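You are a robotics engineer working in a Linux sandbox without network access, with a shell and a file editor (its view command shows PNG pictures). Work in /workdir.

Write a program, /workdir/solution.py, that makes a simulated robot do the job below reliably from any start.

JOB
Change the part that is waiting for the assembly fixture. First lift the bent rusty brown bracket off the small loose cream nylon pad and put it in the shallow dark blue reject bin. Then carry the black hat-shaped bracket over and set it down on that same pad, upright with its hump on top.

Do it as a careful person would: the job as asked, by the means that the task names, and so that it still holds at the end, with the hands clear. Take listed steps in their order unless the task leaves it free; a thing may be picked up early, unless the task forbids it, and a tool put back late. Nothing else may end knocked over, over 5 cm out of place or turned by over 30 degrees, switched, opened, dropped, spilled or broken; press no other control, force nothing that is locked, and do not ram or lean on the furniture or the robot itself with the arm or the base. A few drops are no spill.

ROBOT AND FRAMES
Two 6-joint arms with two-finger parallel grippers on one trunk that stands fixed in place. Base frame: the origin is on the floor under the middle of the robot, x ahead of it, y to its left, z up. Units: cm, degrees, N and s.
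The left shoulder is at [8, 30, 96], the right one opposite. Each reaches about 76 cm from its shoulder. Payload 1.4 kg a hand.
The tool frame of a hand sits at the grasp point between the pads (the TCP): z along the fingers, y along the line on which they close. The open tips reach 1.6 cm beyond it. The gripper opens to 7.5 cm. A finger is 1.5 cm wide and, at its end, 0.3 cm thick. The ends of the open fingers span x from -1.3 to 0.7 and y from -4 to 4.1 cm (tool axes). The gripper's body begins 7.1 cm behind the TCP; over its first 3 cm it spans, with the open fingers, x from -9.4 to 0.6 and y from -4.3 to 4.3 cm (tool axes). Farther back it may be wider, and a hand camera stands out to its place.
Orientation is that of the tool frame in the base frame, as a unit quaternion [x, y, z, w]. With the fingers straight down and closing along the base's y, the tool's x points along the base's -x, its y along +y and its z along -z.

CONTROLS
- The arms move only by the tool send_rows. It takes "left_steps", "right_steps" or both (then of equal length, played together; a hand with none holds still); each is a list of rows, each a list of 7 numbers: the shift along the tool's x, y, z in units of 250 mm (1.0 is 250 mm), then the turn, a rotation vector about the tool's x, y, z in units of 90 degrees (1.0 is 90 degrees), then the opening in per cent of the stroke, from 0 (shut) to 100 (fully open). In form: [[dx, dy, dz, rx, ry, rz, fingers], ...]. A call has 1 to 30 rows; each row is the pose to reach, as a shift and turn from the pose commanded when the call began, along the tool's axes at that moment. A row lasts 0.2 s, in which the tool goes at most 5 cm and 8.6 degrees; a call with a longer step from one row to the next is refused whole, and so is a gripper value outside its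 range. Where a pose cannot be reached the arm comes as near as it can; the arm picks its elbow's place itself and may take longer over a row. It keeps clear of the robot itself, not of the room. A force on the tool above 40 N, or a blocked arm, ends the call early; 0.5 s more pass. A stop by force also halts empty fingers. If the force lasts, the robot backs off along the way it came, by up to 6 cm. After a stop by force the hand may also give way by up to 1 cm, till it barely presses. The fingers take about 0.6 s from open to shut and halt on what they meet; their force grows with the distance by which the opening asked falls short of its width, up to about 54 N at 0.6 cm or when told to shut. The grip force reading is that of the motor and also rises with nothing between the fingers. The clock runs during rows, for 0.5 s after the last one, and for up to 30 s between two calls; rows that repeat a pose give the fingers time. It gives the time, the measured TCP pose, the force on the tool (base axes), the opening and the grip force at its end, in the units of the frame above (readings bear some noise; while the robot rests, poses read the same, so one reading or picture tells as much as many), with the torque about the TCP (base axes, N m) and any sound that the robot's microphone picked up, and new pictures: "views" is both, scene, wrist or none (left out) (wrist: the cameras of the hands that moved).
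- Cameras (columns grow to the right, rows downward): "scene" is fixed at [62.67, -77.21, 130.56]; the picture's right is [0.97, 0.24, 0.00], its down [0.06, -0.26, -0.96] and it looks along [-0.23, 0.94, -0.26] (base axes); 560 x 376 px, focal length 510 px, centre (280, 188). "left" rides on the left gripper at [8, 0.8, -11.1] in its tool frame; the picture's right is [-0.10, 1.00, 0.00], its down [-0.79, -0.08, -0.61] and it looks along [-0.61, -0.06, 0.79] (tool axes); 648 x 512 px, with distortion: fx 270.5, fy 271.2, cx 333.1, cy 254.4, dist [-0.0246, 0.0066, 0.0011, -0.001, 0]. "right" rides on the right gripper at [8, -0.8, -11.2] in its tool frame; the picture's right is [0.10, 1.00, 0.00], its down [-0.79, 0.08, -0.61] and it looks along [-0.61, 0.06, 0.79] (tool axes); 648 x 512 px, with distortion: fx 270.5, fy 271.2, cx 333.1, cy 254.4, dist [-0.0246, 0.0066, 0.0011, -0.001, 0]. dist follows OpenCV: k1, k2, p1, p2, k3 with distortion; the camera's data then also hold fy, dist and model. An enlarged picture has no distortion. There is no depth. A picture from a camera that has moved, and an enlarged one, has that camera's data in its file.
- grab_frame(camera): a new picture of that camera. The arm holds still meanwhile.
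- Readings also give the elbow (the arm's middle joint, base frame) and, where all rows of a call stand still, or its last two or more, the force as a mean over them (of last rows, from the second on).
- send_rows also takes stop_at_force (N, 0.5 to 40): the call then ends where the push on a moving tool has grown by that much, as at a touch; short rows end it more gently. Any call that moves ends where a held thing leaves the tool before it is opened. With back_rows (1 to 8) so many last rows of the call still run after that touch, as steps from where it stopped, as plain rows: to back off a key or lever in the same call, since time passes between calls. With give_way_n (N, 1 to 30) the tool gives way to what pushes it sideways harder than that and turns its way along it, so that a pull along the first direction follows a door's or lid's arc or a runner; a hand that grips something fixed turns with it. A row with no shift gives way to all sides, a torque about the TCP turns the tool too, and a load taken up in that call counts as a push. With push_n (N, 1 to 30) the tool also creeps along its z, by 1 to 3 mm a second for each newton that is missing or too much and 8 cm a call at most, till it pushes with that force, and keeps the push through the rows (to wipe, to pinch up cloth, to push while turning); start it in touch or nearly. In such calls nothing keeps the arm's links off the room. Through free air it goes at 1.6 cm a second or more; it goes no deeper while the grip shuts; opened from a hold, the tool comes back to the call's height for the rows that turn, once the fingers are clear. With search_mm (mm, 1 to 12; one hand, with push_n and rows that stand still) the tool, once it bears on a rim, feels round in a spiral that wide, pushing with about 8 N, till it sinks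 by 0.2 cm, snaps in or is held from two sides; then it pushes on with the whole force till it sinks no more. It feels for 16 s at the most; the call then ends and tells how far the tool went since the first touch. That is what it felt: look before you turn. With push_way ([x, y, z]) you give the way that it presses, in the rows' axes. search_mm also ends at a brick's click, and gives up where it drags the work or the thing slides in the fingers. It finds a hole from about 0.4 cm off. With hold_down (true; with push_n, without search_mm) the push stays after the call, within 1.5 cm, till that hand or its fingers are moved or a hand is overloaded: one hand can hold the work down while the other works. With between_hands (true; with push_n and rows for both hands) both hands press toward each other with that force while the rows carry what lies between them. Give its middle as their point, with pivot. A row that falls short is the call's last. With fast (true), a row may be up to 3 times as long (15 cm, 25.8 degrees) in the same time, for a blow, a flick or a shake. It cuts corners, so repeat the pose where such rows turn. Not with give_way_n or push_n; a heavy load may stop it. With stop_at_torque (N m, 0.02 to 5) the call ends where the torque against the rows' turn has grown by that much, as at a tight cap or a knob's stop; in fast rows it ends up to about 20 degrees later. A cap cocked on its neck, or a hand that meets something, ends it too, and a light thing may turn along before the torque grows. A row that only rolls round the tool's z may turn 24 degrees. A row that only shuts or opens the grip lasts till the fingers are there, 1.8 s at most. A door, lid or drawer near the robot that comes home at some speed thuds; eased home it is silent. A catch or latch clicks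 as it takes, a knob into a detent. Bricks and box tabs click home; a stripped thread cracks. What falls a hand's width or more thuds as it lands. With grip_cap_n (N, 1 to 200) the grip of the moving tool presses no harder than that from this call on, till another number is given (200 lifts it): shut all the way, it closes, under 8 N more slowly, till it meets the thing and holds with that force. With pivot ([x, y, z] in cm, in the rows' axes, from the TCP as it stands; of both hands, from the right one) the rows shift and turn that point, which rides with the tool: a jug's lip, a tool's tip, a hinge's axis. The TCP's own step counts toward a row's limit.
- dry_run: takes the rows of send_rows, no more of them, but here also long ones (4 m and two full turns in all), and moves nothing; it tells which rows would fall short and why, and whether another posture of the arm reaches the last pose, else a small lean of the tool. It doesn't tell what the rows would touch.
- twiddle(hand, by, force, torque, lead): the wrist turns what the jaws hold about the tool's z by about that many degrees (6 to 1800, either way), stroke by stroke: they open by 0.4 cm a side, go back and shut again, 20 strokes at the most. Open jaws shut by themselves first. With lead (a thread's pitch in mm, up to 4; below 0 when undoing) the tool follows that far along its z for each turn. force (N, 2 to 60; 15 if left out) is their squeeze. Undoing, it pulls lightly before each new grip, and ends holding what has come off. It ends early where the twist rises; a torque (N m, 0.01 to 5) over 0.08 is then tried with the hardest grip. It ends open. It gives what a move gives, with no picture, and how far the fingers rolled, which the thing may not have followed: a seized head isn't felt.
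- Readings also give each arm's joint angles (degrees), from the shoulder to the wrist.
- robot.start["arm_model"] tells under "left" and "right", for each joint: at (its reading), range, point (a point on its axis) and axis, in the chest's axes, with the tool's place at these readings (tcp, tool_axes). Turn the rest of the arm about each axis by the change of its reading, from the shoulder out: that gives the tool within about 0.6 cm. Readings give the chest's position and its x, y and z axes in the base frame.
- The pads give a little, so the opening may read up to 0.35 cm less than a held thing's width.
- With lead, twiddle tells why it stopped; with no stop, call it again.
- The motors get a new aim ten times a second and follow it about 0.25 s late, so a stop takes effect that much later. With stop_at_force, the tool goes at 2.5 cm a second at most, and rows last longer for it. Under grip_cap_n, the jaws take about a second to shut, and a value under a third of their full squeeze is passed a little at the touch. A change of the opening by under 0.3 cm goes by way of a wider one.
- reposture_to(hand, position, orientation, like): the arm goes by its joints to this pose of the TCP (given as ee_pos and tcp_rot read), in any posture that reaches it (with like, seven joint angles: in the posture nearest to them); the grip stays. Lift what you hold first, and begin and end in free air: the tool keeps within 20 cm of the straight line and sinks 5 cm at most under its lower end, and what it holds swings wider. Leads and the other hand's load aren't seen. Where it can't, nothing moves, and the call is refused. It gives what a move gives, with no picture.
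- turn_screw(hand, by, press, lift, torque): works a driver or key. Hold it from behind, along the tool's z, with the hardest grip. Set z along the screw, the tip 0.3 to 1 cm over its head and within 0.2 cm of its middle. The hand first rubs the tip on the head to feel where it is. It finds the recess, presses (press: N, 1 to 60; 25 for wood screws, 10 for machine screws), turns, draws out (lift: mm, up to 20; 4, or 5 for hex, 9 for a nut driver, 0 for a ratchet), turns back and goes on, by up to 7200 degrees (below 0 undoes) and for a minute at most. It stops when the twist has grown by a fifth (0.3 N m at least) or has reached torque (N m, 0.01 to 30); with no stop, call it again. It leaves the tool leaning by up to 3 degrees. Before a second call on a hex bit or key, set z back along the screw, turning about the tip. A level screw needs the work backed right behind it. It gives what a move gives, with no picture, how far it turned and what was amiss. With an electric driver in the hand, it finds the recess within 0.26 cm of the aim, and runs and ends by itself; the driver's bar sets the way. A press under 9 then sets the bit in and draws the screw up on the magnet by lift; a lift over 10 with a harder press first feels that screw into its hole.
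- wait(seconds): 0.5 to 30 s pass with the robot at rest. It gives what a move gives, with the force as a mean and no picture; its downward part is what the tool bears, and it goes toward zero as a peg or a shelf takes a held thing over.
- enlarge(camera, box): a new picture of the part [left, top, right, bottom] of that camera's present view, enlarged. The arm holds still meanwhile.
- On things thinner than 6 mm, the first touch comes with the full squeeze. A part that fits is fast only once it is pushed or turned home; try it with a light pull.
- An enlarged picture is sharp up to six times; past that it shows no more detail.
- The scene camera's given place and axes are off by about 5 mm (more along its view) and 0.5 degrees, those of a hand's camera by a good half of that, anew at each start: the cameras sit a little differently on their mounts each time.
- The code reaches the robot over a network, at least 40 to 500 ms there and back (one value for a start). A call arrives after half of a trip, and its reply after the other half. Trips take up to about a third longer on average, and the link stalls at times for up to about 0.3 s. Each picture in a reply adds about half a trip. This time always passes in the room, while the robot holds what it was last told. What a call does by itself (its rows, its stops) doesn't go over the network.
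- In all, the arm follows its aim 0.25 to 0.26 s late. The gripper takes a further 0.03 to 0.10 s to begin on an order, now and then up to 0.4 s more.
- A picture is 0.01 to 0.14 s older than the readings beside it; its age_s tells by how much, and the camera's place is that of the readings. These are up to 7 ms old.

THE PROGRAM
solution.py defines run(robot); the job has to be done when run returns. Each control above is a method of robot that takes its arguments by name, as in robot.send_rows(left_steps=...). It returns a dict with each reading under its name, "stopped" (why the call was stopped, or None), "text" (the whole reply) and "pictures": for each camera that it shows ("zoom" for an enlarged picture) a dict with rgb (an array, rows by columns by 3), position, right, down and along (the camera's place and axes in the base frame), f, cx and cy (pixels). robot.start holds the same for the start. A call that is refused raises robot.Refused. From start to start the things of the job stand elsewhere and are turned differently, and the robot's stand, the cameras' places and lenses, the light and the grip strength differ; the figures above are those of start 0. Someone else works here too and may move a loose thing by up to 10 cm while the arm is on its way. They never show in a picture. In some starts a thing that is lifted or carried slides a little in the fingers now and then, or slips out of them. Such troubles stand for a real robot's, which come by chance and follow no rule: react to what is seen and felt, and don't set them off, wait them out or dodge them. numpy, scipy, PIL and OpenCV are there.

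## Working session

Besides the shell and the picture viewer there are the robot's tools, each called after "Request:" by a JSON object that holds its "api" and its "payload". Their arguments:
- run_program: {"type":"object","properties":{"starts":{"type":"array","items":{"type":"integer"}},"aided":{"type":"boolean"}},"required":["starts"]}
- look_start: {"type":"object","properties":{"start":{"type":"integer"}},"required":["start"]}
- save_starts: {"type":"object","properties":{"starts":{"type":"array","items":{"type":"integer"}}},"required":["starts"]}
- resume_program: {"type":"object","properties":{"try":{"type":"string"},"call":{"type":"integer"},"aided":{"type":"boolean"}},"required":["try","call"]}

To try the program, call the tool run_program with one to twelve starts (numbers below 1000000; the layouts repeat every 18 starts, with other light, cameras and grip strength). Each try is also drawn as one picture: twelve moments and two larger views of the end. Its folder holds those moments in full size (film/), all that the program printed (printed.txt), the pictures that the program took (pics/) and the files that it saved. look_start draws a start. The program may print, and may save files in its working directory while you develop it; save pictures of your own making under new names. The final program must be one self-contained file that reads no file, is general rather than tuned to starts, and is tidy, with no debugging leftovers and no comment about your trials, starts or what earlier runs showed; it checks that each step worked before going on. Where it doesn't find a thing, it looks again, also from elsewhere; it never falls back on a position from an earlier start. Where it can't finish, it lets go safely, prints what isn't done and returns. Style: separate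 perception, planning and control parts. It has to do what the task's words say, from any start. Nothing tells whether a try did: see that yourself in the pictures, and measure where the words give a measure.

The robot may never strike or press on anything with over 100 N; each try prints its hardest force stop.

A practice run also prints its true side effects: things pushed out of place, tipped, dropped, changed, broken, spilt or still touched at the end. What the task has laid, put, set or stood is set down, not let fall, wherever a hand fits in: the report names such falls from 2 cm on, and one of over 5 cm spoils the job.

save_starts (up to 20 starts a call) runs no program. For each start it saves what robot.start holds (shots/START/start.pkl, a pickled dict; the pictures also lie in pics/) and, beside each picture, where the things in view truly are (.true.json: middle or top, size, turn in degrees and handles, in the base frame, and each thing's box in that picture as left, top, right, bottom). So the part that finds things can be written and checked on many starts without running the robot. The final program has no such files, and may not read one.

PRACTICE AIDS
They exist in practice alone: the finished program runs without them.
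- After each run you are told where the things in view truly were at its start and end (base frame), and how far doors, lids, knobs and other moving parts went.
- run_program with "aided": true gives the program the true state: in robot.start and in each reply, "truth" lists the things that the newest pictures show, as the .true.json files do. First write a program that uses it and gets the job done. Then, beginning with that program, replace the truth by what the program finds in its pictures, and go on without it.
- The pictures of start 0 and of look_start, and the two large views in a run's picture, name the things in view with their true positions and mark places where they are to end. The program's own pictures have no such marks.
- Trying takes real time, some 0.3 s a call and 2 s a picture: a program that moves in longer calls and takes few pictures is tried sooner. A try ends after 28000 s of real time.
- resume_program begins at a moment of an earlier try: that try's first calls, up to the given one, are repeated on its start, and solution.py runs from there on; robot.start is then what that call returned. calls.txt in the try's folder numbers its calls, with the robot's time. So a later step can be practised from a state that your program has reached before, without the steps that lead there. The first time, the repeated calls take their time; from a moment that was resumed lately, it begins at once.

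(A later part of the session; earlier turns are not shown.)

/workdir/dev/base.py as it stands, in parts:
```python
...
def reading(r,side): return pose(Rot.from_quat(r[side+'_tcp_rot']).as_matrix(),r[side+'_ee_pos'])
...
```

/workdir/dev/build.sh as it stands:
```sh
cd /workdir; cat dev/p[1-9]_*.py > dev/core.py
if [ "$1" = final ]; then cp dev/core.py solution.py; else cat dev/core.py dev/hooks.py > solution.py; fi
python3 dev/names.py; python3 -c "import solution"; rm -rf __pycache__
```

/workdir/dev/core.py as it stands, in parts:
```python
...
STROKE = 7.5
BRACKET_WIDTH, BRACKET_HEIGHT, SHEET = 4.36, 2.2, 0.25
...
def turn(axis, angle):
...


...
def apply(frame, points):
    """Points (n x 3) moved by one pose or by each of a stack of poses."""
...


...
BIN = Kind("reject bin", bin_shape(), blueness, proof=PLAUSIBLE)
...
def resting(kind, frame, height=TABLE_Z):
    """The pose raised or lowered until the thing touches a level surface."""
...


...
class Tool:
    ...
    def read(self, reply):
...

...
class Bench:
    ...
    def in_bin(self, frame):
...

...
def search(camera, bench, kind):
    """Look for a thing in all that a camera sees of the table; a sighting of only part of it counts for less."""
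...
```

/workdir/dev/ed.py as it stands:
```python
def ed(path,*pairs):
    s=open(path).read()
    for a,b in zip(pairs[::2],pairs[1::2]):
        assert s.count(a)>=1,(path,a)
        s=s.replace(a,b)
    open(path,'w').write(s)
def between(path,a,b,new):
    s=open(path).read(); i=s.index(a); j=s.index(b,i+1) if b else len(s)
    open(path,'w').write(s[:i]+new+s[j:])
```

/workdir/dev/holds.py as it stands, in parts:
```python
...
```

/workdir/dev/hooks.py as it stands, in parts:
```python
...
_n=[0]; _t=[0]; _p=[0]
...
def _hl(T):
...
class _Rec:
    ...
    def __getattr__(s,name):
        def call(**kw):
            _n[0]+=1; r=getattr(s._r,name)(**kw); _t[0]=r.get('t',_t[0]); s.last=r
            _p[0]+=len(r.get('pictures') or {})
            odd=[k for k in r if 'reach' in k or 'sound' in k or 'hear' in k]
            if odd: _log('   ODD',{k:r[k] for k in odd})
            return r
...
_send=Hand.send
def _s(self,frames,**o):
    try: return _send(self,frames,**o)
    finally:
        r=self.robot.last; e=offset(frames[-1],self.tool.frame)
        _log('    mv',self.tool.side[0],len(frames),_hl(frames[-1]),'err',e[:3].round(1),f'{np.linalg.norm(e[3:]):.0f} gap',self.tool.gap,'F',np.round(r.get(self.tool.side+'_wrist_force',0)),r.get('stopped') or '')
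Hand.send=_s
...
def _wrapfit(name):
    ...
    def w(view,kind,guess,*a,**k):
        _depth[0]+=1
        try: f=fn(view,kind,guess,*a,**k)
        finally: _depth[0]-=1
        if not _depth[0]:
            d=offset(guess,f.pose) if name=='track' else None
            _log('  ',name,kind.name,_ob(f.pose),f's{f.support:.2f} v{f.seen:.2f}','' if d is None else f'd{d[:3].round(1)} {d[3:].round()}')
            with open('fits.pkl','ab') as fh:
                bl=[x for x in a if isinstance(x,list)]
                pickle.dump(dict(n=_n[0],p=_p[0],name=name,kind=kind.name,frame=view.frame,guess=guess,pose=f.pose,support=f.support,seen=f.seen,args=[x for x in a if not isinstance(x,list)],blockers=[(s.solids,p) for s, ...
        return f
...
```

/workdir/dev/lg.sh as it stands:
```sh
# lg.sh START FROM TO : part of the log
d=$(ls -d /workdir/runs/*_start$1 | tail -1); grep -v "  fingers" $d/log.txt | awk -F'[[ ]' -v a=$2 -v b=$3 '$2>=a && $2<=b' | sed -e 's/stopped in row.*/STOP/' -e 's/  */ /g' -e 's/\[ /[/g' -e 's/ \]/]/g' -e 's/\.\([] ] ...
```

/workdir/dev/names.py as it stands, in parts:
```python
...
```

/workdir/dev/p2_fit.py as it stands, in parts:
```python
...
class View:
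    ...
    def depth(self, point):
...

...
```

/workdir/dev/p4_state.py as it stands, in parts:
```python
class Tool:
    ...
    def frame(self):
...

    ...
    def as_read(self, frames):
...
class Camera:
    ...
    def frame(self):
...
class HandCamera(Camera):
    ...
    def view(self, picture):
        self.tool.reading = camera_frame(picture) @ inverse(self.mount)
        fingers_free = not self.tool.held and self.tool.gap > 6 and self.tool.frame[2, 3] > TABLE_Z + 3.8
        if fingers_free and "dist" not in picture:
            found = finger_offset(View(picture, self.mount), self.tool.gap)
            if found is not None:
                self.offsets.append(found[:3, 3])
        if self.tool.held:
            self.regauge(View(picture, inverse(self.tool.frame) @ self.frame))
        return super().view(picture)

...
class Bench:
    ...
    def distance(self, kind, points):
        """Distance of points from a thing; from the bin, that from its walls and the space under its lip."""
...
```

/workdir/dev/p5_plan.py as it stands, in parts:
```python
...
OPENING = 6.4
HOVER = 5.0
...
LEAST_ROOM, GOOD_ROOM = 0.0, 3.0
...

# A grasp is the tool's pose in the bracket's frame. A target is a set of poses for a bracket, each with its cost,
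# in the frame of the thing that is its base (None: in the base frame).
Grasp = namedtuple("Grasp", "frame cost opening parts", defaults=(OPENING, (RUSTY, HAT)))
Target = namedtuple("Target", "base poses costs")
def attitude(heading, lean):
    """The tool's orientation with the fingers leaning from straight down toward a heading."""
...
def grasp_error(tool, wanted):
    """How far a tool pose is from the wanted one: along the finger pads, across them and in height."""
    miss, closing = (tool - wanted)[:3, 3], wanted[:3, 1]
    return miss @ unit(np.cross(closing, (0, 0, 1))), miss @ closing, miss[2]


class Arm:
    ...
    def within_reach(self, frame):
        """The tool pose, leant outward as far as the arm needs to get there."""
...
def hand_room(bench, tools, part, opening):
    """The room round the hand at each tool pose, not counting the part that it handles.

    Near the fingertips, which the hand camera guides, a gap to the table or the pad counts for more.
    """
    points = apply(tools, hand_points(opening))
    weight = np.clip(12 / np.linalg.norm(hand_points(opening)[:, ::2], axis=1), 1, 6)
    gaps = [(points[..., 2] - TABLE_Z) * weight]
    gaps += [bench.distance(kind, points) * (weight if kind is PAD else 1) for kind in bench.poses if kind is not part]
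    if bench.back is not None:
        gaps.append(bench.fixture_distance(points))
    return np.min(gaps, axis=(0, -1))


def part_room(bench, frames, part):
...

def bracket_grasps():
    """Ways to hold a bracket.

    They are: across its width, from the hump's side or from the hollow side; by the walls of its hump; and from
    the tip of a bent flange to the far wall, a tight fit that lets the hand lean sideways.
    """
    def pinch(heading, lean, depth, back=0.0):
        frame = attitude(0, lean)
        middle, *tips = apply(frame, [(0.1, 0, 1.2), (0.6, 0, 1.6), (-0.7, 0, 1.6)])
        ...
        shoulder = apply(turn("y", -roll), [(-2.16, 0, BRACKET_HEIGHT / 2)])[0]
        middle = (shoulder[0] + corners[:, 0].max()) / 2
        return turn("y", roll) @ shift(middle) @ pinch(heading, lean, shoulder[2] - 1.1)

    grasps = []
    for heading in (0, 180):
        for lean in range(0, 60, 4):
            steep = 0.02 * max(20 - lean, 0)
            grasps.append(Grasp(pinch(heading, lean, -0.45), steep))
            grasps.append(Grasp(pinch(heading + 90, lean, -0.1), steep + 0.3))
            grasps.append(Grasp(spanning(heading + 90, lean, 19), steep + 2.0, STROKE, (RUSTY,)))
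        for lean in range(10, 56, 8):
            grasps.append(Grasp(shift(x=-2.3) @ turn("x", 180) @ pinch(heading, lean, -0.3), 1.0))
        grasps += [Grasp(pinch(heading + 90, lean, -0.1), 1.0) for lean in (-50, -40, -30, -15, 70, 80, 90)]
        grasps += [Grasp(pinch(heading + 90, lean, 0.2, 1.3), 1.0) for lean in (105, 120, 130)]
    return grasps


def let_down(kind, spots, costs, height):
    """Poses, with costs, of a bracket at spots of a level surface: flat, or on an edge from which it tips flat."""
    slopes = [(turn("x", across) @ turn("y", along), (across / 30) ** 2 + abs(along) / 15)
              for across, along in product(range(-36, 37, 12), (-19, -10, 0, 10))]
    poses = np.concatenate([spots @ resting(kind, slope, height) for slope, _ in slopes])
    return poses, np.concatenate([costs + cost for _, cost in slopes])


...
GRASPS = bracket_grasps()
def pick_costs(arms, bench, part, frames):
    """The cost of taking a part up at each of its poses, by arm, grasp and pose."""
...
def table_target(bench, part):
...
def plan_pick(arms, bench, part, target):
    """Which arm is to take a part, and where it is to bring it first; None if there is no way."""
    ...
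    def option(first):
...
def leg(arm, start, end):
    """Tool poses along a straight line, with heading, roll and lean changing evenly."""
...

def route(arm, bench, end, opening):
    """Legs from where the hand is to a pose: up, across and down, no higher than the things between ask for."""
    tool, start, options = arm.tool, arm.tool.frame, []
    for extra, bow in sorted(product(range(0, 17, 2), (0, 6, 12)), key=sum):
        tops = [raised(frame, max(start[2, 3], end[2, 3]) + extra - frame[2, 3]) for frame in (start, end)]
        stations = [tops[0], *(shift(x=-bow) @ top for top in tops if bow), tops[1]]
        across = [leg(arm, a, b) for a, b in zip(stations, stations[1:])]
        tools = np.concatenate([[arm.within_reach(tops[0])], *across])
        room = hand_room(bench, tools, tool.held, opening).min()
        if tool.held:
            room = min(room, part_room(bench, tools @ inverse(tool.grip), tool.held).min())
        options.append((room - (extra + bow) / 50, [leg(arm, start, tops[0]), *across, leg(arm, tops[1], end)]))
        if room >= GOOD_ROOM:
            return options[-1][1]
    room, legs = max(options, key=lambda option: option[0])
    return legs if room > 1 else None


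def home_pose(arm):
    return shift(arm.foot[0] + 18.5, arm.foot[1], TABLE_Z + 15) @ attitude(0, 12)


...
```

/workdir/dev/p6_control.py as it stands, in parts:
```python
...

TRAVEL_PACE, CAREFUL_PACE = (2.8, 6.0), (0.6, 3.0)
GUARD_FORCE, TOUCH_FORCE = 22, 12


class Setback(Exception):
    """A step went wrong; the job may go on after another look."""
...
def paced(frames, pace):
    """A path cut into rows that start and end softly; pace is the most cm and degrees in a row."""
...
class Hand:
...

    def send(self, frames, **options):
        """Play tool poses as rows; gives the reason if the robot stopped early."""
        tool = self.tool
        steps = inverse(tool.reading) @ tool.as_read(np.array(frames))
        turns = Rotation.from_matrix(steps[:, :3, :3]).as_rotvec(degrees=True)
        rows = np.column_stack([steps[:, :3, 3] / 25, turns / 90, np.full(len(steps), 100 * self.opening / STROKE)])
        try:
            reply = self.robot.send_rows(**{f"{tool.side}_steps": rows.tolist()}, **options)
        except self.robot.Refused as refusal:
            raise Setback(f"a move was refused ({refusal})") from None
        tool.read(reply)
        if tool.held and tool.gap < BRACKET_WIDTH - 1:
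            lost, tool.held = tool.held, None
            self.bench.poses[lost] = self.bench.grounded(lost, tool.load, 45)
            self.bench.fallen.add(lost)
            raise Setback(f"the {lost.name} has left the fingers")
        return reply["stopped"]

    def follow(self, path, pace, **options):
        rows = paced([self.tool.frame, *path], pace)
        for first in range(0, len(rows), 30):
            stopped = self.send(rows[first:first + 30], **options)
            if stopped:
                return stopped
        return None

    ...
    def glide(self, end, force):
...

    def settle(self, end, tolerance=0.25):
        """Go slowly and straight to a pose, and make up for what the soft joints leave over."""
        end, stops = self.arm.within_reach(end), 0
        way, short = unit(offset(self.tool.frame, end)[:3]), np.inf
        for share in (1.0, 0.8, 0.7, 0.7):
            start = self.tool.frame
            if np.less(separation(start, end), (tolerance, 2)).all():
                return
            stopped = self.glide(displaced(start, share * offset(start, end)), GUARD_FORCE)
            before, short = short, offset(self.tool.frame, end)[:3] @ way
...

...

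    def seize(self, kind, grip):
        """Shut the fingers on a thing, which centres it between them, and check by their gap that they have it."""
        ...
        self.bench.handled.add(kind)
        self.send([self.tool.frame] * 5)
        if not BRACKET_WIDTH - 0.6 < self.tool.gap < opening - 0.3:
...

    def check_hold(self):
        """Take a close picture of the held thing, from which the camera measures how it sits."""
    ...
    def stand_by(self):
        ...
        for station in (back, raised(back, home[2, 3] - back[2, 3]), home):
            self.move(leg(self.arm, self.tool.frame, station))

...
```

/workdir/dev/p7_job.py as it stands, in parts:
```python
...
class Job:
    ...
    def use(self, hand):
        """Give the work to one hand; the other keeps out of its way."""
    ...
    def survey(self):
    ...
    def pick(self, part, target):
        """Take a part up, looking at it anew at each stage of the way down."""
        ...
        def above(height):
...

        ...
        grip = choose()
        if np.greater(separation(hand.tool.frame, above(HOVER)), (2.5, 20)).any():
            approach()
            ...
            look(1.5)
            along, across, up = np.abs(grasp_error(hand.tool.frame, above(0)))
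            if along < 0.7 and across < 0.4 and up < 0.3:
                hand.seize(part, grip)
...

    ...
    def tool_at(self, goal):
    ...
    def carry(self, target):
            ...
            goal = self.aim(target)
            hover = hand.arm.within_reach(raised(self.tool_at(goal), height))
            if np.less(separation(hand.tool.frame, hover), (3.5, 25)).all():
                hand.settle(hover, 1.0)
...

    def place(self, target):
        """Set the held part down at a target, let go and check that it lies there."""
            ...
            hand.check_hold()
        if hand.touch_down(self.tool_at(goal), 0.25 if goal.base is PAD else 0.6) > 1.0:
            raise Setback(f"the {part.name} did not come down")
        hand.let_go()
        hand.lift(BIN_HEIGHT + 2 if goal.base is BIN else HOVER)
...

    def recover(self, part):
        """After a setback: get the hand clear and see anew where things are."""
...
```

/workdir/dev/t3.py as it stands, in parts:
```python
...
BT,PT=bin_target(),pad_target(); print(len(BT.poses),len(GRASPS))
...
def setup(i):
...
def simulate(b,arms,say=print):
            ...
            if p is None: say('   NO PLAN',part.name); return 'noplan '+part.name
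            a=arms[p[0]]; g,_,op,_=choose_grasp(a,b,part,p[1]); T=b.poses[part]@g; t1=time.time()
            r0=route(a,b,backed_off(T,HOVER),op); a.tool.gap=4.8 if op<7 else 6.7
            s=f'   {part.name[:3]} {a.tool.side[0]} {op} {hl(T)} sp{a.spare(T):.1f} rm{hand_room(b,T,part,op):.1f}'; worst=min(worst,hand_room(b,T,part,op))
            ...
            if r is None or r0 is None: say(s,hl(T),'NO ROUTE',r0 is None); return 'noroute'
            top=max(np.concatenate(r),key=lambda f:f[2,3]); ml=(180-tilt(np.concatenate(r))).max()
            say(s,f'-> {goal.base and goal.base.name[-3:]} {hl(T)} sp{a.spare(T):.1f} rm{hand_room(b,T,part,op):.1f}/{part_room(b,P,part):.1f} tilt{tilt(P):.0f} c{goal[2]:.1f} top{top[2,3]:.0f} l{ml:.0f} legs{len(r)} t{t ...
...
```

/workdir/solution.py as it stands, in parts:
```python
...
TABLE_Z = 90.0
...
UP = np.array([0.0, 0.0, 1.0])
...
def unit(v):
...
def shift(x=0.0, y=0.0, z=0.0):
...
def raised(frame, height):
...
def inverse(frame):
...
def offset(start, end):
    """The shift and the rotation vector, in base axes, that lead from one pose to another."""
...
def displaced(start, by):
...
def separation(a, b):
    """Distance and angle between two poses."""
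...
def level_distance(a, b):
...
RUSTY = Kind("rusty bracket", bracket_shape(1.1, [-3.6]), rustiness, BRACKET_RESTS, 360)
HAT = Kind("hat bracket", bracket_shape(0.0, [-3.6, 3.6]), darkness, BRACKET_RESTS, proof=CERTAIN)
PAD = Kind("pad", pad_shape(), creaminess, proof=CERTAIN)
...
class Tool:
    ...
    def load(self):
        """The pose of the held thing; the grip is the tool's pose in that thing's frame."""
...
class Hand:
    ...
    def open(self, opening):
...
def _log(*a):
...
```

```bash
cd /workdir; cat > /tmp/e.py <<'E'
import sys; sys.path.insert(0,'dev')
from ed import *
between('dev/p6_control.py','    def send(','        turns = Rot','''    def send(self, readings, **options):
        """Play tool poses, as the robot reads them, as rows; gives the reason if it stopped early."""
        tool = self.tool
        steps = inverse(tool.reading) @ np.array(readings)
''')
between('dev/p6_control.py','    def follow(','    def settle(','''    def glide(self, end, pace, **options):
        """Go straight toward a pose; gives the reason if the robot stopped early."""
        rows = self.tool.as_read(paced([self.tool.frame, *leg(self.arm, self.tool.frame, end)], pace))
        for first in range(0, len(rows), 30):
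            stopped = self.send(rows[first:first + 30], **options)
            if stopped:
                return stopped
        return None

    def is_at(self, end, distance, angle):
        return np.less(separation(self.tool.frame, self.arm.within_reach(end)), (distance, angle)).all()

    def move(self, end, pace=TRAVEL_PACE):
        """Go straight to a pose through free air."""
        if self.is_at(end, 1.2, 4):
            return
        stopped = self.glide(end, pace)
        if not stopped and not self.is_at(end, 2.5, 6):
            stopped = self.glide(end, pace)
        if stopped or not self.is_at(end, 3, 15):
            self.arm.snags.append(end)
            raise Setback(f"the {self.tool.side} hand did not get through ({stopped or 'it fell short'})")

    def travel(self, end):
        """Go to a pose over and round whatever is in the way."""
        stations = route(self.arm, self.bench, end, round(max(self.opening, self.tool.gap), 1))
        if stations is None:
            raise Setback(f"the {self.tool.side} hand has no clear way")
        for station in stations:
            self.move(station)

''')
between('dev/p6_control.py','    def settle(','    def seize(','''    def settle(self, end, tolerance):
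        """Go slowly and straight to a pose, and make up for what the soft joints leave over."""
        end, stops = self.arm.within_reach(end), 0
        way, short = unit(offset(self.tool.frame, end)[:3]), np.inf
        for share in (1.0, 0.8, 0.7, 0.7):
            if self.is_at(end, tolerance, 2.5):
                return
            aim = displaced(self.tool.frame, share * offset(self.tool.frame, end))
            stops += bool(self.glide(aim, CAREFUL_PACE, stop_at_force=GUARD_FORCE))
            before, short = short, offset(self.tool.frame, end)[:3] @ way
            if stops > 1 or short > max(before - 0.2, 1.2):
                self.arm.snags.append(end)
                raise Setback(f"the {self.tool.side} hand has met something")

    def nudge(self, height):
        """Raise the arm's aim by a little; gives how far the hand has followed."""
        start = self.tool.reading
        self.send([raised(start, height * share) for share in (0.5, 1, 1)])
        return self.tool.reading[2, 3] - start[2, 3]

    def touch_down(self, floor):
        """Lower the hand till it stays behind its aim, then ease off; False if it gets down to `floor` freely."""
        pressed, slack = 0.0, JOINT_PLAY
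        while pressed < PRESS + slack:
            if self.tool.frame[2, 3] < floor:
                return False
            sunk = -self.nudge(-FEELING_STEP)
            pressed += FEELING_STEP - sunk
            if sunk > 0.4 * FEELING_STEP:
                pressed = slack = 0.0
        self.nudge(PRESS)
        return True

    def lift(self, height):
        self.move(raised(self.tool.frame, height), LIFTING_PACE)

''')
ed('dev/p6_control.py','''TRAVEL_PACE, CAREFUL_PACE = (2.8, 6.0), (0.6, 3.0)
GUARD_FORCE, TOUCH_FORCE = 22, 12
''','''TRAVEL_PACE, LIFTING_PACE, CAREFUL_PACE = (2.8, 6.0), (1.0, 3.0), (0.6, 3.0)
GUARD_FORCE = 24
FEELING_STEP, PRESS, JOINT_PLAY = 0.55, 0.9, 1.2
''','self.send([self.tool.frame] *','self.send([self.tool.reading] *','self.move(leg(self.arm, self.tool.frame, station))','self.move(station)')
between('dev/p5_plan.py','def route(','def home_pose','''def route(arm, bench, end, opening):
    """Stations on the way to a pose: up, across and down, no higher than the things between ask for."""
    tool, start, options = arm.tool, arm.tool.frame, []
    for extra, bow in sorted(product(range(0, 17, 2), (0, 6, 12)), key=sum):
        tops = [raised(frame, max(start[2, 3], end[2, 3]) + extra - frame[2, 3]) for frame in (start, end)]
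        stations = [tops[0], *(shift(x=-bow) @ top for top in tops if bow), tops[1]]
        tools = np.concatenate([leg(arm, a, b) for a, b in zip([tops[0], *stations], stations)])
        room = hand_room(bench, tools, tool.held, opening).min()
        if tool.held:
            room = min(room, part_room(bench, tools @ inverse(tool.grip), tool.held).min())
        options.append((room - (extra + bow) / 50, [*stations, end]))
        if room >= GOOD_ROOM:
            return options[-1][1]
    room, stations = max(options, key=lambda option: option[0])
    return stations if room > 1 else None


''')
ed('dev/p5_plan.py','''    gaps = [(points[..., 2] - TABLE_Z) * weight]
    gaps += [bench.distance(kind, points) * (weight if kind is PAD else 1) for kind in bench.poses if kind is not part]
''','''    ground = points[..., 2] - TABLE_Z
    if PAD in bench.poses:
        ground = np.minimum(ground, bench.distance(PAD, points))
    gaps = [(ground + 0.4) * weight - 0.4]
    gaps += [bench.distance(kind, points) for kind in bench.poses if kind not in (part, PAD)]
''','Grasp(pinch(heading, lean, -0.45), steep)','Grasp(pinch(heading, lean, -0.9), steep)',
'Grasp(pinch(heading + 90, lean, -0.1), steep + 0.3)','Grasp(pinch(heading + 90, lean, -0.4), steep + 0.3, 6.0)')
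ed('dev/p4_state.py','self.tool.gap > 6 and','self.tool.gap > 5.7 and')
ed('dev/p7_job.py','''        if hand.touch_down(self.tool_at(goal), 0.25 if goal.base is PAD else 0.6) > 1.0:
            raise Setback(f"the {part.name} did not come down")
''','''        height, leeway = self.tool_at(goal)[2, 3], 0.9 if goal.base is PAD else 2.5
        if not hand.touch_down(height - leeway) or hand.tool.frame[2, 3] > height + 1.3:
            raise Setback(f"the {part.name} did not come to rest where it should")
''','''            along, across, up = np.abs(grasp_error(hand.tool.frame, above(0)))
            if along < 0.7 and across < 0.4 and up < 0.3:''','''            along, across, up = grasp_error(hand.tool.frame, above(0))
            if along < 0.7 and across < 0.4 and up < 0.25:''','''        if np.greater(separation(hand.tool.frame, above(HOVER)), (2.5, 20)).any():''','''        if not hand.is_at(above(HOVER), 2.5, 20):''',
'''            hover = hand.arm.within_reach(raised(self.tool_at(goal), height))
            if np.less(separation(hand.tool.frame, hover), (3.5, 25)).all():''','''            hover = raised(self.tool_at(goal), height)
            if hand.is_at(hover, 3.5, 25):''')
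ed('dev/p5_plan.py','''return miss @ unit(np.cross(closing, (0, 0, 1))), miss @ closing, miss[2]''','''return abs(miss @ unit(np.cross(closing, UP))), abs(miss @ closing), miss[2]''','across them and in height','across them and above it')
E
python3 /tmp/e.py
cat > dev/exp.py <<'E'

def _run(robot):
    job=Job(robot); job.survey(); b=job.bench
    allg=list(GRASPS)
    for n in range(14):
        part=(RUSTY,HAT)[n%2]
        GRASPS[:]=[g for g in allg if (g.opening==6.0)==(part is RUSTY)]
        try:
            for h in job.hands: h.arm.snags.clear()
            t=table_target(b,part)
            t=t._replace(costs=t.costs+np.abs(level_distance(t.poses,b.poses[part])-10)/5)
            plan=plan_pick(job.arms,b,part,t)
            if not plan: _log('NOPLAN'); continue
            h=job.use(job.hands[plan[0]])
            cap=200 if n%4<2 else 22
            h.send([h.tool.reading],grip_cap_n=cap); _log('CAP',cap)
            job.pick(part,plan[1]); h.lift(4); h.check_hold()
            job.place(plan[1])
        except Setback:
            try: job.recover(part)
            except Setback: pass
            if job.hand.tool.held: job.place(table_target(b,part))
E
sh dev/build.sh; cat dev/exp.py >> solution.py
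```

```text
(no output)
```

```bash
cd /workdir; python3 - <<'E'
import sys; sys.path.insert(0,'dev')
from ed import *
ed('dev/hooks.py',"s.last=r\n","s.last=r; _tr[0]=r.get('truth')\n","_n=[0];","_tr=[None]; _tools={}; _n=[0];",
"pickle.dump(dict(n=_n[0],p=_p[0],name=name,","pickle.dump(dict(truth=_tr[0],tools={k:dict(reading=t.reading,frame=t.frame,grip=t.grip,held=t.held and t.held.name) for k,t in _tools.items()},n=_n[0],p=_p[0],name=name,",
"def _s(self,frames,**o):\n","def _s(self,frames,**o):\n    _tools[self.tool.side]=self.tool; aim=self.tool.drift@frames[-1]@self.tool.twist\n",
"e=offset(frames[-1],self.tool.frame)","e=offset(frames[-1],self.tool.reading)","_hl(frames[-1])","_hl(aim)")
E
sh dev/build.sh; cat dev/exp.py >> solution.py; python3 -c "
import json; print(json.load(open('shots/0/pics/000_scene.true.json'))['things'][:2])" | cut -c1-700
```

```text
[{'name': 'bent rusty bracket', 'centre': [58.0, 14.8, 91.9], 'size': [9.0, 4.4, 2.2], 'yaw': -90.0, 'tilt': 10, 'foot_top_z': [90.0, 93.8], 'box': [355, 246, 382, 264]}, {'name': 'blue reject bin', 'centre': [48.7, 49.7, 95.0], 'size': [21.0, 33.0, 10.0], 'yaw': -25.0, 'tilt': 0, 'foot_top_z': [90.0, 100.0], 'box': [284, 152, 412, 228]}]
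```

Request:
{"api": "run_program", "payload": {"starts": [206,199,215,4], "aided": true}}

```text
start 206: the program ran to its end; ended at 377 s after 210 calls; force stops 0; side effects: none; picture: runs/017_start206/film.png
truly, at the start (base frame, cm): bent rusty bracket middle [58.0, -0.3, 91.9], turned -90.0 degrees; blue reject bin middle [49.6, 22.6, 95.0], turned -1.0 degrees; black hat bracket middle [50.5, -17.8, 91.1], turned 125.0 degrees; spare nylon rest pad middle [58.0, -0.5, 90.7], turned -90.0 degrees
truly, at the end (base frame, cm): bent rusty bracket middle [58.0, -0.3, 91.9], turned -90.0 degrees; blue reject bin middle [49.6, 22.6, 95.0], turned -1.0 degrees; black hat bracket middle [47.1, -11.1, 91.1], turned 133.0 degrees; spare nylon rest pad middle [58.0, -0.5, 90.7], turned -90.0 degrees; fixture clamp switch middle [68.3, -44.0, 98.8], turned to 0.0 degrees (shut 0.0, open 90.0)
truly, parts that move: fixture clamp switch turns from 0 (shut) to 90 (open) degrees: 0 at the start, 0 to 0 on the way, 0 at the end; main switch turns from 0 (shut) to 90 (open) degrees: 90 at the start, 90 to 90 on the way, 90 at the end; gun test button slides from 0 (shut) to 4 (open) mm: -0 at the start, -0 to -0 on the way, -0 at the end; far clamp switch turns from 0 (shut) to 90 (open) degrees: 90 at the start, 90 to 90 on the way, 90 at the end

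start 199: the program ran to its end; ended at 718 s after 430 calls; force stops 0; side effects: none; picture: runs/017_start199/film.png
truly, at the start (base frame, cm): bent rusty bracket middle [58.0, 13.1, 91.9], turned -90.0 degrees; blue reject bin middle [48.9, 42.3, 95.0], turned -18.0 degrees; black hat bracket middle [58.1, 2.2, 91.1], turned -10.0 degrees; spare nylon rest pad middle [58.0, 12.9, 90.7], turned -90.0 degrees; fixture clamp switch middle [68.3, -44.0, 98.8], turned to 0.0 degrees (shut 0.0, open 90.0)
truly, at the end (base frame, cm): bent rusty bracket middle [47.9, 3.3, 91.1], turned -57.0 degrees; blue reject bin middle [48.9, 42.3, 95.0], turned -18.0 degrees; black hat bracket middle [47.0, 16.0, 91.1], turned -30.0 degrees; spare nylon rest pad middle [57.9, 13.2, 90.7], turned -90.0 degrees
truly, parts that move: fixture clamp switch turns from 0 (shut) to 90 (open) degrees: 0 at the start, 0 to 0 on the way, 0 at the end; front left clamp arm turns from 0 (shut) to 115 (open) degrees: 115 at the start, 115 to 115 on the way, 115 at the end

start 215: the program ran to its end; ended at 109 s after 73 calls; force stops 0; side effects: bad bracket was dropped, not set down; bent rusty bracket was let fall 6 cm into its place; picture: runs/017_start215/film.png
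truly, at the start (base frame, cm): bent rusty bracket middle [68.0, -16.6, 91.9], turned -90.0 degrees; blue reject bin middle [57.8, 16.2, 95.0], turned 178.0 degrees; black hat bracket middle [59.8, -30.9, 91.1], turned 113.0 degrees; spare nylon rest pad middle [68.0, -16.8, 90.7], turned -90.0 degrees
truly, at the end (base frame, cm): bent rusty bracket middle [65.5, -28.1, 91.3], turned 15.0 degrees; blue reject bin middle [57.8, 16.2, 95.0], turned 178.0 degrees; black hat bracket middle [59.8, -30.9, 91.1], turned 112.0 degrees; spare nylon rest pad middle [67.9, -15.5, 90.7], turned -90.0 degrees; main switch middle [87.5, -54.0, 98.8], turned to 90.0 degrees (shut 0.0, open 90.0)
truly, parts that move: fixture clamp switch turns from 0 (shut) to 90 (open) degrees: 0 at the start, 0 to 0 on the way, 0 at the end; main switch turns from 0 (shut) to 90 (open) degrees: 90 at the start, 90 to 90 on the way, 90 at the end; gun test button slides from 0 (shut) to 4 (open) mm: -0 at the start, -0 to -0 on the way, -0 at the end; far clamp switch turns from 0 (shut) to 90 (open) degrees: 90 at the start, 90 to 90 on the way, 90 at the end; front right clamp arm turns from 0 (shut) to 115 (open) degrees: 115 at the start, 115 to 115 on the way, 115 at the end

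start 4: the program ran to its end; ended at 645 s after 412 calls; force stops 0; side effects: bad bracket was dropped, not set down; bent rusty bracket was let fall 8 cm into its place; picture: runs/017_start4/film.png
truly, at the start (base frame, cm): bent rusty bracket middle [58.0, -5.0, 91.9], turned -90.0 degrees; blue reject bin middle [49.2, 24.0, 95.0], turned 167.0 degrees; black hat bracket middle [51.0, -32.8, 91.1], turned -68.0 degrees; spare nylon rest pad middle [58.0, -5.2, 90.7], turned -90.0 degrees
truly, at the end (base frame, cm): bent rusty bracket middle [45.3, -2.7, 91.1], turned -31.0 degrees; blue reject bin middle [49.2, 24.0, 95.0], turned 167.0 degrees; black hat bracket middle [46.0, -30.1, 91.1], turned -70.0 degrees; spare nylon rest pad middle [57.8, -6.1, 90.7], turned -92.0 degrees
truly, parts that move: front left clamp arm turns from 0 (shut) to 115 (open) degrees: 115 at the start, 115 to 115 on the way, 115 at the end; fixture clamp switch turns from 0 (shut) to 90 (open) degrees: 0 at the start, 0 to 0 on the way, 0 at the end; main switch turns from 0 (shut) to 90 (open) degrees: 90 at the start, 90 to 90 on the way, 90 at the end
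```

```bash
cd /workdir; python3 dev/holds.py 17; for s in 206 199 215 4; do echo == $s; sh dev/lg.sh $s 1 500 | grep -E "SETBACK|SLIDE|NOPLAN|gap 0\..*STOP" | grep -v "has left" | uniq -f2 | cut -c1-90; done;  sh dev/lg.sh 215 17 30 | cut -c1-100
```

```text
017_start199 wall~0.7 width! wall width~0.4 wall width~0.4 wall! width! wall~0.7 wall~0.4 wall! wall! wall wall
017_start206 width width width! width width width! width
017_start215 wall! wall!
017_start4 wall! width~0.5 wall~0.6 width wall! width wall width! wall width wall! width width
{'wall': [18, 4, 8], 'width': [18, 3, 5]}
== 206
[17 26s] NOPLAN
[91 158s] mv r 9 [46.9 -18.5 96.8] h-45 r0 l20 err [0.1 0.1 -0.3] 0 gap 0.0 F [-2 -1 -2] S
[98 171s] NOPLAN
== 199
[29 43s] SLIDE [0.31 0.02 0.58] [1 0 -1] s0.94 gap 4.54 tip [-0.02 -0.09 0.35]
[52 77s] mv l 9 [57.7 1.5 96.8] h-10 r0 l40 err [0.1 0 1.2] 2 gap 0.0 F [1 -0 -0] STOP
[107 163s] SLIDE [0.41 0 0.15] [-0 -1 0] s0.74 gap 4.37 tip [-0.38 0.02 -0.59]
[181 280s] SLIDE [0.07 -0.01 0.4] [0 -4 -0] s0.80 gap 4.34 tip [0.36 -0.01 -0.5]
[261 424s] SLIDE [0.26 0.01 0.64] [-0 -0 -0] s0.95 gap 4.58 tip [0 -0.39 0.34]
[294 481s] SLIDE [-0.34 0.03 0.26] [1 4 1] s0.86 gap 4.62 tip [-0.04 0.75 1.22]
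== 215
[24 37s] mv r 9 [67.1 -16.7 98.1] h-1 r-11 l49 err [-0 0.1 0.4] 0 gap 0.0 F [-1 0 1] STOP
[43 68s] SETBACK the right hand has met something
[73 108s] NOPLAN
== 4
[33 54s] mv r 8 [55.7 -6.5 101.5] h-2 r-11 l43 err [0.3 -0.1 0.2] 0 gap 0.0 F [3 2 1] STOP
[64 108s] SLIDE [0.51 0.01 0.11] [-0 -1 0] s0.88 gap 4.32 tip [-0.1 -0.01 -0.59]
[98 163s] SLIDE [0.41 -0.03 0.44] [-1 0 -0] s0.95 gap 4.64 tip [-0.04 -0.23 0.26]
[169 268s] mv r 9 [46.3 -5.2 97.6] h-6 r0 l25 err [0 -0 0.6] 1 gap 0.0 F [2 1 0] STOP
[339 535s] SETBACK the right hand did not get through (STOP
[373 589s] SETBACK the rusty is not where it was
[17 27s] mv r 3 [67.2 -16.6 95.1] h-0 r-11 l48 err [-0 0 -0.1] 0 gap 6.0 F [9 3 2] 
[18 27s] track rusty [68 -17 92] y-90 t11 s0.81 v1.00 d[-0 0.2 0.1] [-0 -0 -0]
[18 27s] align r same drift [0 -1.1 -1.2] twist [0 3 -1]
[19 29s] mv r 3 [67.2 -16.5 95.4] h-0 r-11 l48 err [0.1 -0 0.2] 0 gap 6.0 F [-6 -2 -2] 
[20 31s] mv r 8 [67.2 -17 93] h-0 r-11 l48 err [-0 0.2 -0.1] 0 gap 6.0 F [5 2 1] 
[21 32s] mv r 2 [67.2 -17 93] h-0 r-11 l48 err [-0 0.1 -0] 0 gap 6.0 F [10 5 1] 
[22 32s] track rusty [68.1 -17.5 91.9] y-90 t11 s0.90 v0.84 d[0.1 -0.2 -0] [-0 -0 0]
[22 32s] align r same drift [-0 -0.8 -1.2] twist [0 3 -1]
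[23 34s] mv r 5 [67 -16.6 93] h-0 r-11 l48 err [0.1 -0.1 0] 0 gap 4.89 F [2 0 -0] 
[24 37s] SETBACK the rusty has left the fingers
[24 37s] mv r 9 [67.1 -16.7 98.1] h-1 r-11 l49 err [-0 0.1 0.4] 0 gap 0.0 F [-1 0 1] STOP
[25 39s] mv r 10 [67.1 -16.7 104] h-2 r-9 l55 err [0.1 0.1 -1.1] 1 gap 0.0 F [-1 -1 -2] 
[26 39s] track reject bin [57.7 15.7 93.9] y178 t1 s0.66 v1.00 d[0.1 -0.2 -1.1] [-1 -0 0]
[26 39s] identify reject bin [57.7 15.7 93.9] y-2 t1 s0.67 v1.00 
[27 42s] mv r 3 [67.2 -16.6 102.9] h-1 r-9 l54 err [0 -0.1 0.3] 0 gap 6.42 F [-1 -1 -1] 
[28 43s] mv r 3 [67.2 -16.7 105] h-2 r-9 l57 err [0 0 -0.1] 0 gap 6.42 F [-4 -1 -4] 
[29 46s] mv r 10 [60.2 -18.5 105] h-15 r14 l37 err [0.1 0.1 0.3] 1 gap 6.42 F [1 1 -1] 
```

```bash
cd /workdir; cat > dev/losses.py <<'E'
import glob,re,sys,numpy as np
for d in sorted(glob.glob('runs/*/log.txt')):
    if int(d.split('/')[1][:3])<int(sys.argv[1]): continue
    L=open(d).read().split('\n'); cap=200; last=None; was=None
    for i,l in enumerate(L):
        if 'CAP' in l: cap=l.split()[-1]
        m=re.search(r'track (rusty|hat) bracket \[(.*?)\] y(\S+) t(\d+)',l)
        if m: was=m
        m=re.search(r' mv . (\d+) \[(.*?)\].*err \[(.*?)\].*gap ([\d.]+)',l)
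        if m:
            p=np.array(m[2].split(),float)+np.array(m[3].split(),float); g=float(m[4])
            if g<1 and last and last[1]>3:
                f=None
                for k in L[i:]:
                    q=re.search(r'identify (rusty|hat) bracket \[(.*?)\] y(\S+) t(\d+) s([\d.]+)',k)
                    if q and float(q[5])>.62: f=q; break
                print(d.split('/')[1][2:].replace('start',''),l.split()[0],'cap',cap,'gap',last[1],'z',last[0][2].round(),p[2].round(),'from z',was[2].split()[2],'->',f and (f[1],(np.array(f[2].split(),float)-p*(1,1,0)).round().astype(int).tolist(),(int(f[3])-int(was[3])+90)%180-90,int(f[4])))
            last=(p,g)
E
python3 dev/losses.py 15
```

```text
5_11 [29 cap 200 gap 4.9 z 96.0 106.0 from z 91.9 -> ('rusty', [2, -2, 92], 11, 17)
5_4 [38 cap 200 gap 4.7 z 94.0 97.0 from z 92.2 -> ('rusty', [-1, -1, 92], 1, 13)
5_4 [56 cap 200 gap 4.72 z 94.0 98.0 from z 92.2 -> ('rusty', [-1, -1, 92], 0, 13)
5_4 [94 cap 200 gap 4.86 z 94.0 98.0 from z 92.2 -> ('rusty', [-2, -1, 92], -8, 14)
6_198 [23 cap 200 gap 4.78 z 94.0 100.0 from z 91.9 -> ('rusty', [0, -2, 92], -40, 17)
6_199 [24 cap 200 gap 4.84 z 99.0 108.0 from z 91.9 -> ('rusty', [3, -12, 92], 71, 8)
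6_199 [72 cap 200 gap 4.34 z 97.0 110.0 from z 91.2 -> ('rusty', [2, -5, 91], -46, 171)
6_206 [35 cap 200 gap 6.54 z 93.0 98.0 from z 91.8 -> ('rusty', [0, 2, 92], 1, 12)
6_206 [58 cap 200 gap 4.83 z 106.0 107.0 from z 92. -> ('rusty', [1, 0, 92], -57, 2)
6_206 [79 cap 200 gap 4.71 z 93.0 96.0 from z 91.4 -> ('rusty', [1, 0, 92], -2, 1)
6_206 [118 cap 200 gap 4.75 z 97.0 105.0 from z 91.5 -> ('rusty', [0, 0, 92], -4, 1)
6_206 [154 cap 200 gap 4.83 z 107.0 106.0 from z 91.4 -> ('rusty', [2, 2, 91], 0, 1)
6_206 [172 cap 200 gap 4.71 z 93.0 98.0 from z 91.4 -> ('rusty', [0, 0, 91], -3, 1)
6_206 [207 cap 200 gap 4.6 z 101.0 98.0 from z 91.4 -> ('rusty', [1, -2, 92], 8, 3)
6_206 [283 cap 200 gap 4.33 z 94.0 100.0 from z 92.9 -> ('hat', [1, -1, 93], 1, 5)
6_215 [55 cap 200 gap 4.83 z 92.0 99.0 from z 91.1 -> ('rusty', [0, 0, 91], -3, 0)
6_215 [108 cap 200 gap 4.35 z 92.0 96.0 from z 91. -> ('hat', [0, -1, 91], 3, 1)
7_199 [52 cap 200 gap 4.34 z 92.0 98.0 from z 91.1 -> ('hat', [0, 1, 91], 2, 0)
7_199 [333 cap 22 gap 3.28 z 100.0 103.0 from z 91.2 -> ('rusty', [-1, 1, 91], 18, 1)
7_206 [91 cap 200 gap 4.29 z 92.0 96.0 from z 91.1 -> ('hat', [1, 0, 91], -1, 3)
7_215 [24 cap 200 gap 4.89 z 93.0 98.0 from z 91.9 -> ('rusty', [0, -3, 92], 2, 17)
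7_4 [33 cap 200 gap 4.89 z 98.0 102.0 from z 92.2 -> ('rusty', [-3, 0, 92], -10, 16)
7_4 [169 cap 200 gap 4.86 z 93.0 98.0 from z 91.2 -> ('rusty', [1, -1, 91], 15, 0)
```

```bash
cd /workdir; sed -i 's/if g<1 and last and last\[1\]>3:/if g<3.9 and last and last[1]>3.9:/' dev/losses.py; python3 dev/losses.py 17 | grep "cap 22"; sh dev/lg.sh 215 30 73 | cut -c1-110 | grep -v " mv .* err \[-*0[^ ]* -*0[^ ]* -*0[^ ]*\] . gap 6"; grep -ho "stopped in row.*" runs/017*/log.txt | sed 's/[0-9]\+/N/g' | sort | uniq -c | cut -c1-250
```

```text
7_199 [207 cap 22 gap 4.98 z 93.0 97.0 from z 91.1 -> ('rusty', [0, -1, 91], 11, 0)
7_199 [233 cap 22 gap 4.37 z 100.0 101.0 from z 91.1 -> ('hat', [-1, -5, 92], 52, 90)
7_199 [332 cap 22 gap 4.98 z 100.0 100.0 from z 91.2 -> ('rusty', [-1, 1, 91], 18, 1)
7_199 [356 cap 22 gap 4.97 z 92.0 97.0 from z 91.1 -> ('hat', [0, -1, 91], 5, 1)
7_206 [169 cap 22 gap 4.33 z 92.0 97.0 from z 91.1 -> ('hat', [1, -1, 91], -3, 1)
7_215 [66 cap 22 gap 4.89 z 98.0 102.0 from z 91.8 -> ('rusty', [-1, -9, 91], -78, 173)
7_4 [251 cap 22 gap 4.37 z 96.0 100.0 from z 91.1 -> ('hat', [0, -1, 90], -20, 2)
7_4 [338 cap 22 gap 4.86 z 97.0 101.0 from z 91.1 -> ('rusty', [-1, 0, 91], 23, 3)
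[31 46s] identify rusty [66.7 -19.8 91.6] y-88 t17 s0.94 v1.00 
[32 52s] CAP 200
[32 52s] GRASP hat right [59.8 -31.4 91.8] h-67 r0 l40 op6.4 c0.0 sp1.0 rm3.2
[35 58s] track hat [59.7 -31.7 90.5] y111 t1 s0.97 v1.00 d[-0.3 0.4 -0.6] [1 1 -2]
[35 58s] align r same drift [0.2 -1.1 -0.6] twist [1 0 -2]
[35 58s] GRASP hat right [59.8 -31.4 91.8] h-67 r0 l40 op6.4 c0.0 sp1.0 rm3.2
[39 64s] mv r 3 [59.8 -31.4 94.4] h-67 r2 l41 err [-0.3 0.1 -1.3] 2 gap 6.42 F [-8 -1 -3] 
[41 66s] track hat [60.2 -32 91.1] y113 t0 s0.94 v1.00 d[0.2 0.1 -0] [0 -0 0]
[41 66s] align r same drift [0.1 -1.2 -0.6] twist [2 0 -2]
[43 68s] mv r 3 [59.8 -31.5 94.1] h-67 r2 l41 err [0.2 0.1 1.4] 2 gap 6.42 F [-10 -3 -2] 
[43 68s] SETBACK the right hand has met something
[44 72s] mv r 15 [60 -31.4 104] h-67 r14 l46 err [0 0.1 -1.6] 2 gap 6.42 F [-2 -2 -2] 
[45 72s] track reject bin [57.7 15.6 93.9] y178 t1 s0.74 v0.99 d[0.1 -0.3 -1.1] [-1 0 0]
[48 78s] mv r 13 [56 -31.9 105] h-31 r9 l28 err [-0.3 0 1.4] 2 gap 6.42 F [-12 1 -7] 
[51 79s] identify hat [60.2 -32.6 91.2] y114 t1 s0.85 v0.99 
[52 81s] CAP 22
[52 81s] GRASP rusty right [66.1 -20.1 93] h2 r17 l39 op6.0 c0.3 sp2.3 rm3.2
[55 86s] track rusty [67.1 -20.1 92.2] y-87 t15 s0.90 v0.99 d[0.4 -0.3 0.3] [-2 -2 1]
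[55 86s] align r same drift [-0.1 -1.1 -0.9] twist [0 3 1]
[55 86s] GRASP rusty right [66.1 -20.1 93] h2 r17 l39 op6.0 c0.3 sp2.7 rm3.2
[57 88s] mv r 3 [66.1 -20.8 95.3] h2 r17 l39 err [-0 0 -1.1] 2 gap 6.03 F [10 1 2] 
[59 90s] track rusty [66.7 -19.8 92] y-89 t17 s0.89 v0.98 d[-0.1 0 0.1] [-0 -0 -0]
[59 90s] align r same drift [-0.1 -1.1 -1] twist [-0 3 1]
[62 93s] track rusty [66.8 -19.7 91.8] y-88 t17 s0.94 v0.93 d[0 0 -0.1] [0 -0 0]
[62 93s] align r same drift [-0.1 -1.1 -0.9] twist [0 3 1]
[63 96s] mv r 5 [66 -20.2 93.1] h1 r17 l39 err [0 0.1 0.2] 0 gap 4.89 F [-2 -1 -0] 
[64 98s] mv r 9 [66 -20.1 98.3] h1 r17 l40 err [-0.1 -0 0.1] 0 gap 4.89 F [10 1 2] 
[65 98s] hold [-0.04 0 -0.01] [-0 -0 -0] s0.89 gap 4.89 tip [0 -0.18 -0.21]
[66 101s] SETBACK the rusty has left the fingers
[66 101s] mv r 8 [65.7 -20.2 102.1] h2 r17 l43 err [0.3 0.1 0.4] 1 gap 2.91 F [-1 -1 0] STOP
[67 102s] mv r 4 [66 -20.1 104] h3 r17 l47 err [0.1 -0.1 -1.7] 2 gap 0.0 F [17 2 4] 
[68 102s] track reject bin [57.7 15.7 93.8] y178 t1 s0.65 v1.00 d[0.1 -0.2 -1.2] [-1 -0 0]
[68 102s] identify reject bin [57.7 15.8 93.8] y-2 t1 s0.65 v1.00 
[69 105s] mv r 3 [66.1 -20.2 102.3] h3 r17 l45 err [-0 0.1 1.3] 1 gap 6.39 F [-2 -0 -2] 
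[73 108s] identify rusty [65.2 -28.9 91.3] y14 t173 s0.86 v1.01 
[73 108s] NOPLAN
[73 108s] NOPLAN
[73 108s] NOPLAN
[73 108s] NOPLAN
[73 108s] NOPLAN
[73 108s] NOPLAN
[73 108s] NOPLAN
[73 108s] NOPLAN
[73 108s] NOPLAN
[73 108s] NOPLAN
[73 108s] NOPLAN
[73 108s] END
      3 stopped in row N (left hand): the held thing left the tool; the commanded pose is now the measured one
     11 stopped in row N (right hand): the held thing left the tool; the commanded pose is now the measured one
      1 stopped in row N (right hand): the held thing left the tool; the commanded pose is now the measured one)
```

```bash
cd /workdir; cat > /tmp/e.py <<'E'
import sys; sys.path.insert(0,'dev')
from ed import *
ed('dev/p5_plan.py','''# A grasp is the tool's pose in the bracket's frame. A target is a set of poses for a bracket, each with its cost,
# in the frame of the thing that is its base (None: in the base frame).
Grasp = namedtuple("Grasp", "frame cost opening parts", defaults=(OPENING, (RUSTY, HAT)))''','''# A grasp is the tool's pose in the bracket's frame, with the fingers' gap on the bracket and their opening before.
# A target is a set of poses for a bracket, each with its cost, in the frame of the thing that is its base
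# (None: in the base frame).
Grasp = namedtuple("Grasp", "frame cost gap opening parts", defaults=(BRACKET_WIDTH, OPENING, (RUSTY, HAT)))''')
between('dev/p5_plan.py','def bracket_grasps','def let_down','''def pinch(heading, lean, depth):
    """A tool pose with the fingertips over the origin, their lowest corners at a depth."""
    frame = attitude(0, lean)
    middle, *tips = apply(frame, [(0.1, 0, 1.2), (0.6, 0, 1.6), (-0.7, 0, 1.6)])
    return turn("z", heading) @ shift(-middle[0], 0, depth - min(tip[2] for tip in tips)) @ frame


def spanning_pinch(heading, lean, roll):
    """A pinch on the rusty bracket from the tip of its bent flange to the far shoulder of its hump."""
    corners = apply(turn("y", -roll), RUSTY.shape.corners)
    shoulder = apply(turn("y", -roll), [(-2.16, 0, BRACKET_HEIGHT / 2)])[0]
    middle = (shoulder[0] + corners[:, 0].max()) / 2
    return turn("y", roll) @ shift(middle) @ pinch(heading, lean, shoulder[2] - 1.1)


def bracket_grasps():
    """Ways to hold a bracket, whichever way up it lies."""
    grasps, over = [], turn("x", 180)
    for along, across in ((0, 90), (180, -90)):
        # Upright: across its width, by the walls of its hump, or spanning, which lets the hand lean sideways.
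        for lean in range(0, 60, 4):
            steep = 0.02 * max(20 - lean, 0)
            grasps.append(Grasp(pinch(along, lean, -0.8), steep))
            grasps.append(Grasp(pinch(across, lean, -0.3), steep + 0.4, 4.8, 6.2))
            grasps.append(Grasp(spanning_pinch(across, lean, 19), steep + 2.0, 6.5, STROKE, (RUSTY,)))
        for lean in range(12, 56, 8):
            # Propped on something: across its width, less deep.
            grasps.append(Grasp(pinch(along, lean, -0.1), 1.5))
            # Upside down: across its width, or from inside a wall to the tip of its flange.
            grasps += [Grasp(shift(x) @ over @ pinch(along, lean, -0.5), 1.0) for x in (-2.3, 2.3)]
            grasps.append(Grasp(shift(3.3) @ over @ pinch(across, lean, -0.6), 1.0, 2.3, 4.2, (RUSTY,)))
            grasps.append(Grasp(shift(-3.3) @ over @ pinch(across, lean, -0.3), 2.0, 2.2, 4.2))
            # On its edge: by the walls of its hump, or from its top to the sole of a flange.
            for edge in (turn("x", 90), turn("x", -90)):
                grasps.append(Grasp(shift(z=0.4) @ edge @ pinch(across, lean, 0.9), 1.0, 4.9, OPENING))
                grasps.append(Grasp(shift(-2.3) @ edge @ pinch(along, lean, -0.3), 1.0, BRACKET_HEIGHT, 4.2))
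    return grasps


''')
E
python3 /tmp/e.py; sh dev/build.sh; sed -i 's/g,_,op,_=choose_grasp/g,_,gp,op,_=choose_grasp/; s/a.tool.gap=4.8 if op<7 else 6.7/a.tool.gap=gp/; s/top=max(np.concatenate(r),key=lambda f:f\[2,3\]); ml=(180-tilt(np.concatenate(r))).max()/top=r[0]; ml=0/' dev/t3.py
cat > dev/t13.py <<'E'
from t3 import *
def case(i,k):
    rng=np.random.default_rng(100*i+k); b,arms=setup(i); P=b.poses[PAD]
    while True:
        rest=[0,180,180,90,0,180,180,-90][k%8]; r=rng.uniform(3,12); a=rng.uniform(0,6.28)
        T=resting(RUSTY,shift(P[0,3]+r*np.cos(a),P[1,3]+r*np.sin(a))@turn('z',rng.uniform(0,360))@turn('x',rest))
        if part_room(b,T,RUSTY)>0 and apply(T,RUSTY.shape.corners)[:,0].max()<P[0,3]+9 and not b.in_bin(T) and level_distance(T,b.poses[HAT])>4: break
    b.poses[RUSTY]=T; return b,arms,rest
if __name__=='__main__':
  for i in map(int,sys.argv[1:]):
    for k in range(8):
        b,arms,rest=case(i,k); T=b.poses[RUSTY]; t0=time.time()
        p=plan_pick(arms,b,RUSTY,BT); why=''; dt=time.time()-t0
        if p is None:
            for kind in (HAT,PAD,BIN):
                q=b.poses[kind]; b.poses[kind]=shift(y=300)@q
                if np.isfinite(pick_costs(arms,b,RUSTY,T[None]).min()): why+=kind.name[:3]+' '
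                b.poses[kind]=q
            if np.isfinite(pick_costs(arms,b,RUSTY,T[None]).min()): why='onward'
        print(i,k,rest,T[:2,3].round(),'NO '+why if p is None else 'ok',f'{pick_costs(arms,b,RUSTY,T[None]).min():.1f} t{dt:.0f}',flush=True)
E
(python3 dev/t13.py 0 1 2 3 4 5 6 7 8 > /tmp/a.txt & python3 dev/t13.py 9 10 11 12 13 14 15 16 17 > /tmp/b.txt; wait); cat /tmp/a.txt /tmp/b.txt | grep -c ok;  cat /tmp/a.txt /tmp/b.txt | grep NO; cat /tmp/a.txt /tmp/b.txt | awk '{print $NF}' | sort | uniq -c
```

```text
115
3 1 180 [ 70. -11.] NO onward 9.4 t2
3 2 180 [ 65. -27.] NO onward 1.4 t2
3 4 0 [ 72. -17.] NO  inf t0
3 5 180 [ 64. -15.] NO onward 8.5 t2
3 6 180 [ 67. -14.] NO onward 7.9 t2
4 5 180 [61.  5.] NO rej  inf t0
4 6 180 [61. -3.] NO onward 7.3 t3
7 2 180 [59. -6.] NO rej  inf t0
8 2 180 [60. -4.] NO onward 4.5 t2
8 5 180 [ 62. -11.] NO onward 1.2 t2
9 0 0 [66. -4.] NO  inf t0
9 2 180 [67. -7.] NO onward 7.3 t3
9 5 180 [ 63. -16.] NO onward 1.4 t3
10 1 180 [56. 13.] NO rej  inf t0
10 3 90 [53. 14.] NO rej  inf t0
11 0 0 [59.  5.] NO pad  inf t0
13 1 180 [ 65. -11.] NO onward 7.6 t2
13 2 180 [ 60. -15.] NO onward 2.1 t2
13 4 0 [ 67. -10.] NO hat  inf t0
13 6 180 [63. -4.] NO hat pad  inf t0
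15 0 0 [61.  3.] NO rej  inf t0
15 1 180 [64. 11.] NO rej  inf t0
15 2 180 [50. -1.] NO onward 1.0 t3
15 6 180 [61. -0.] NO onward 7.3 t3
17 1 180 [ 66. -11.] NO onward 7.8 t2
17 2 180 [ 70. -13.] NO pad  inf t0
17 4 0 [ 72. -17.] NO  inf t0
17 5 180 [ 64. -16.] NO onward 1.2 t2
17 6 180 [ 70. -19.] NO  inf t0
      2 198
     32 t0
      4 t1
     33 t2
     58 t3
     15 t4
      2 t5
```

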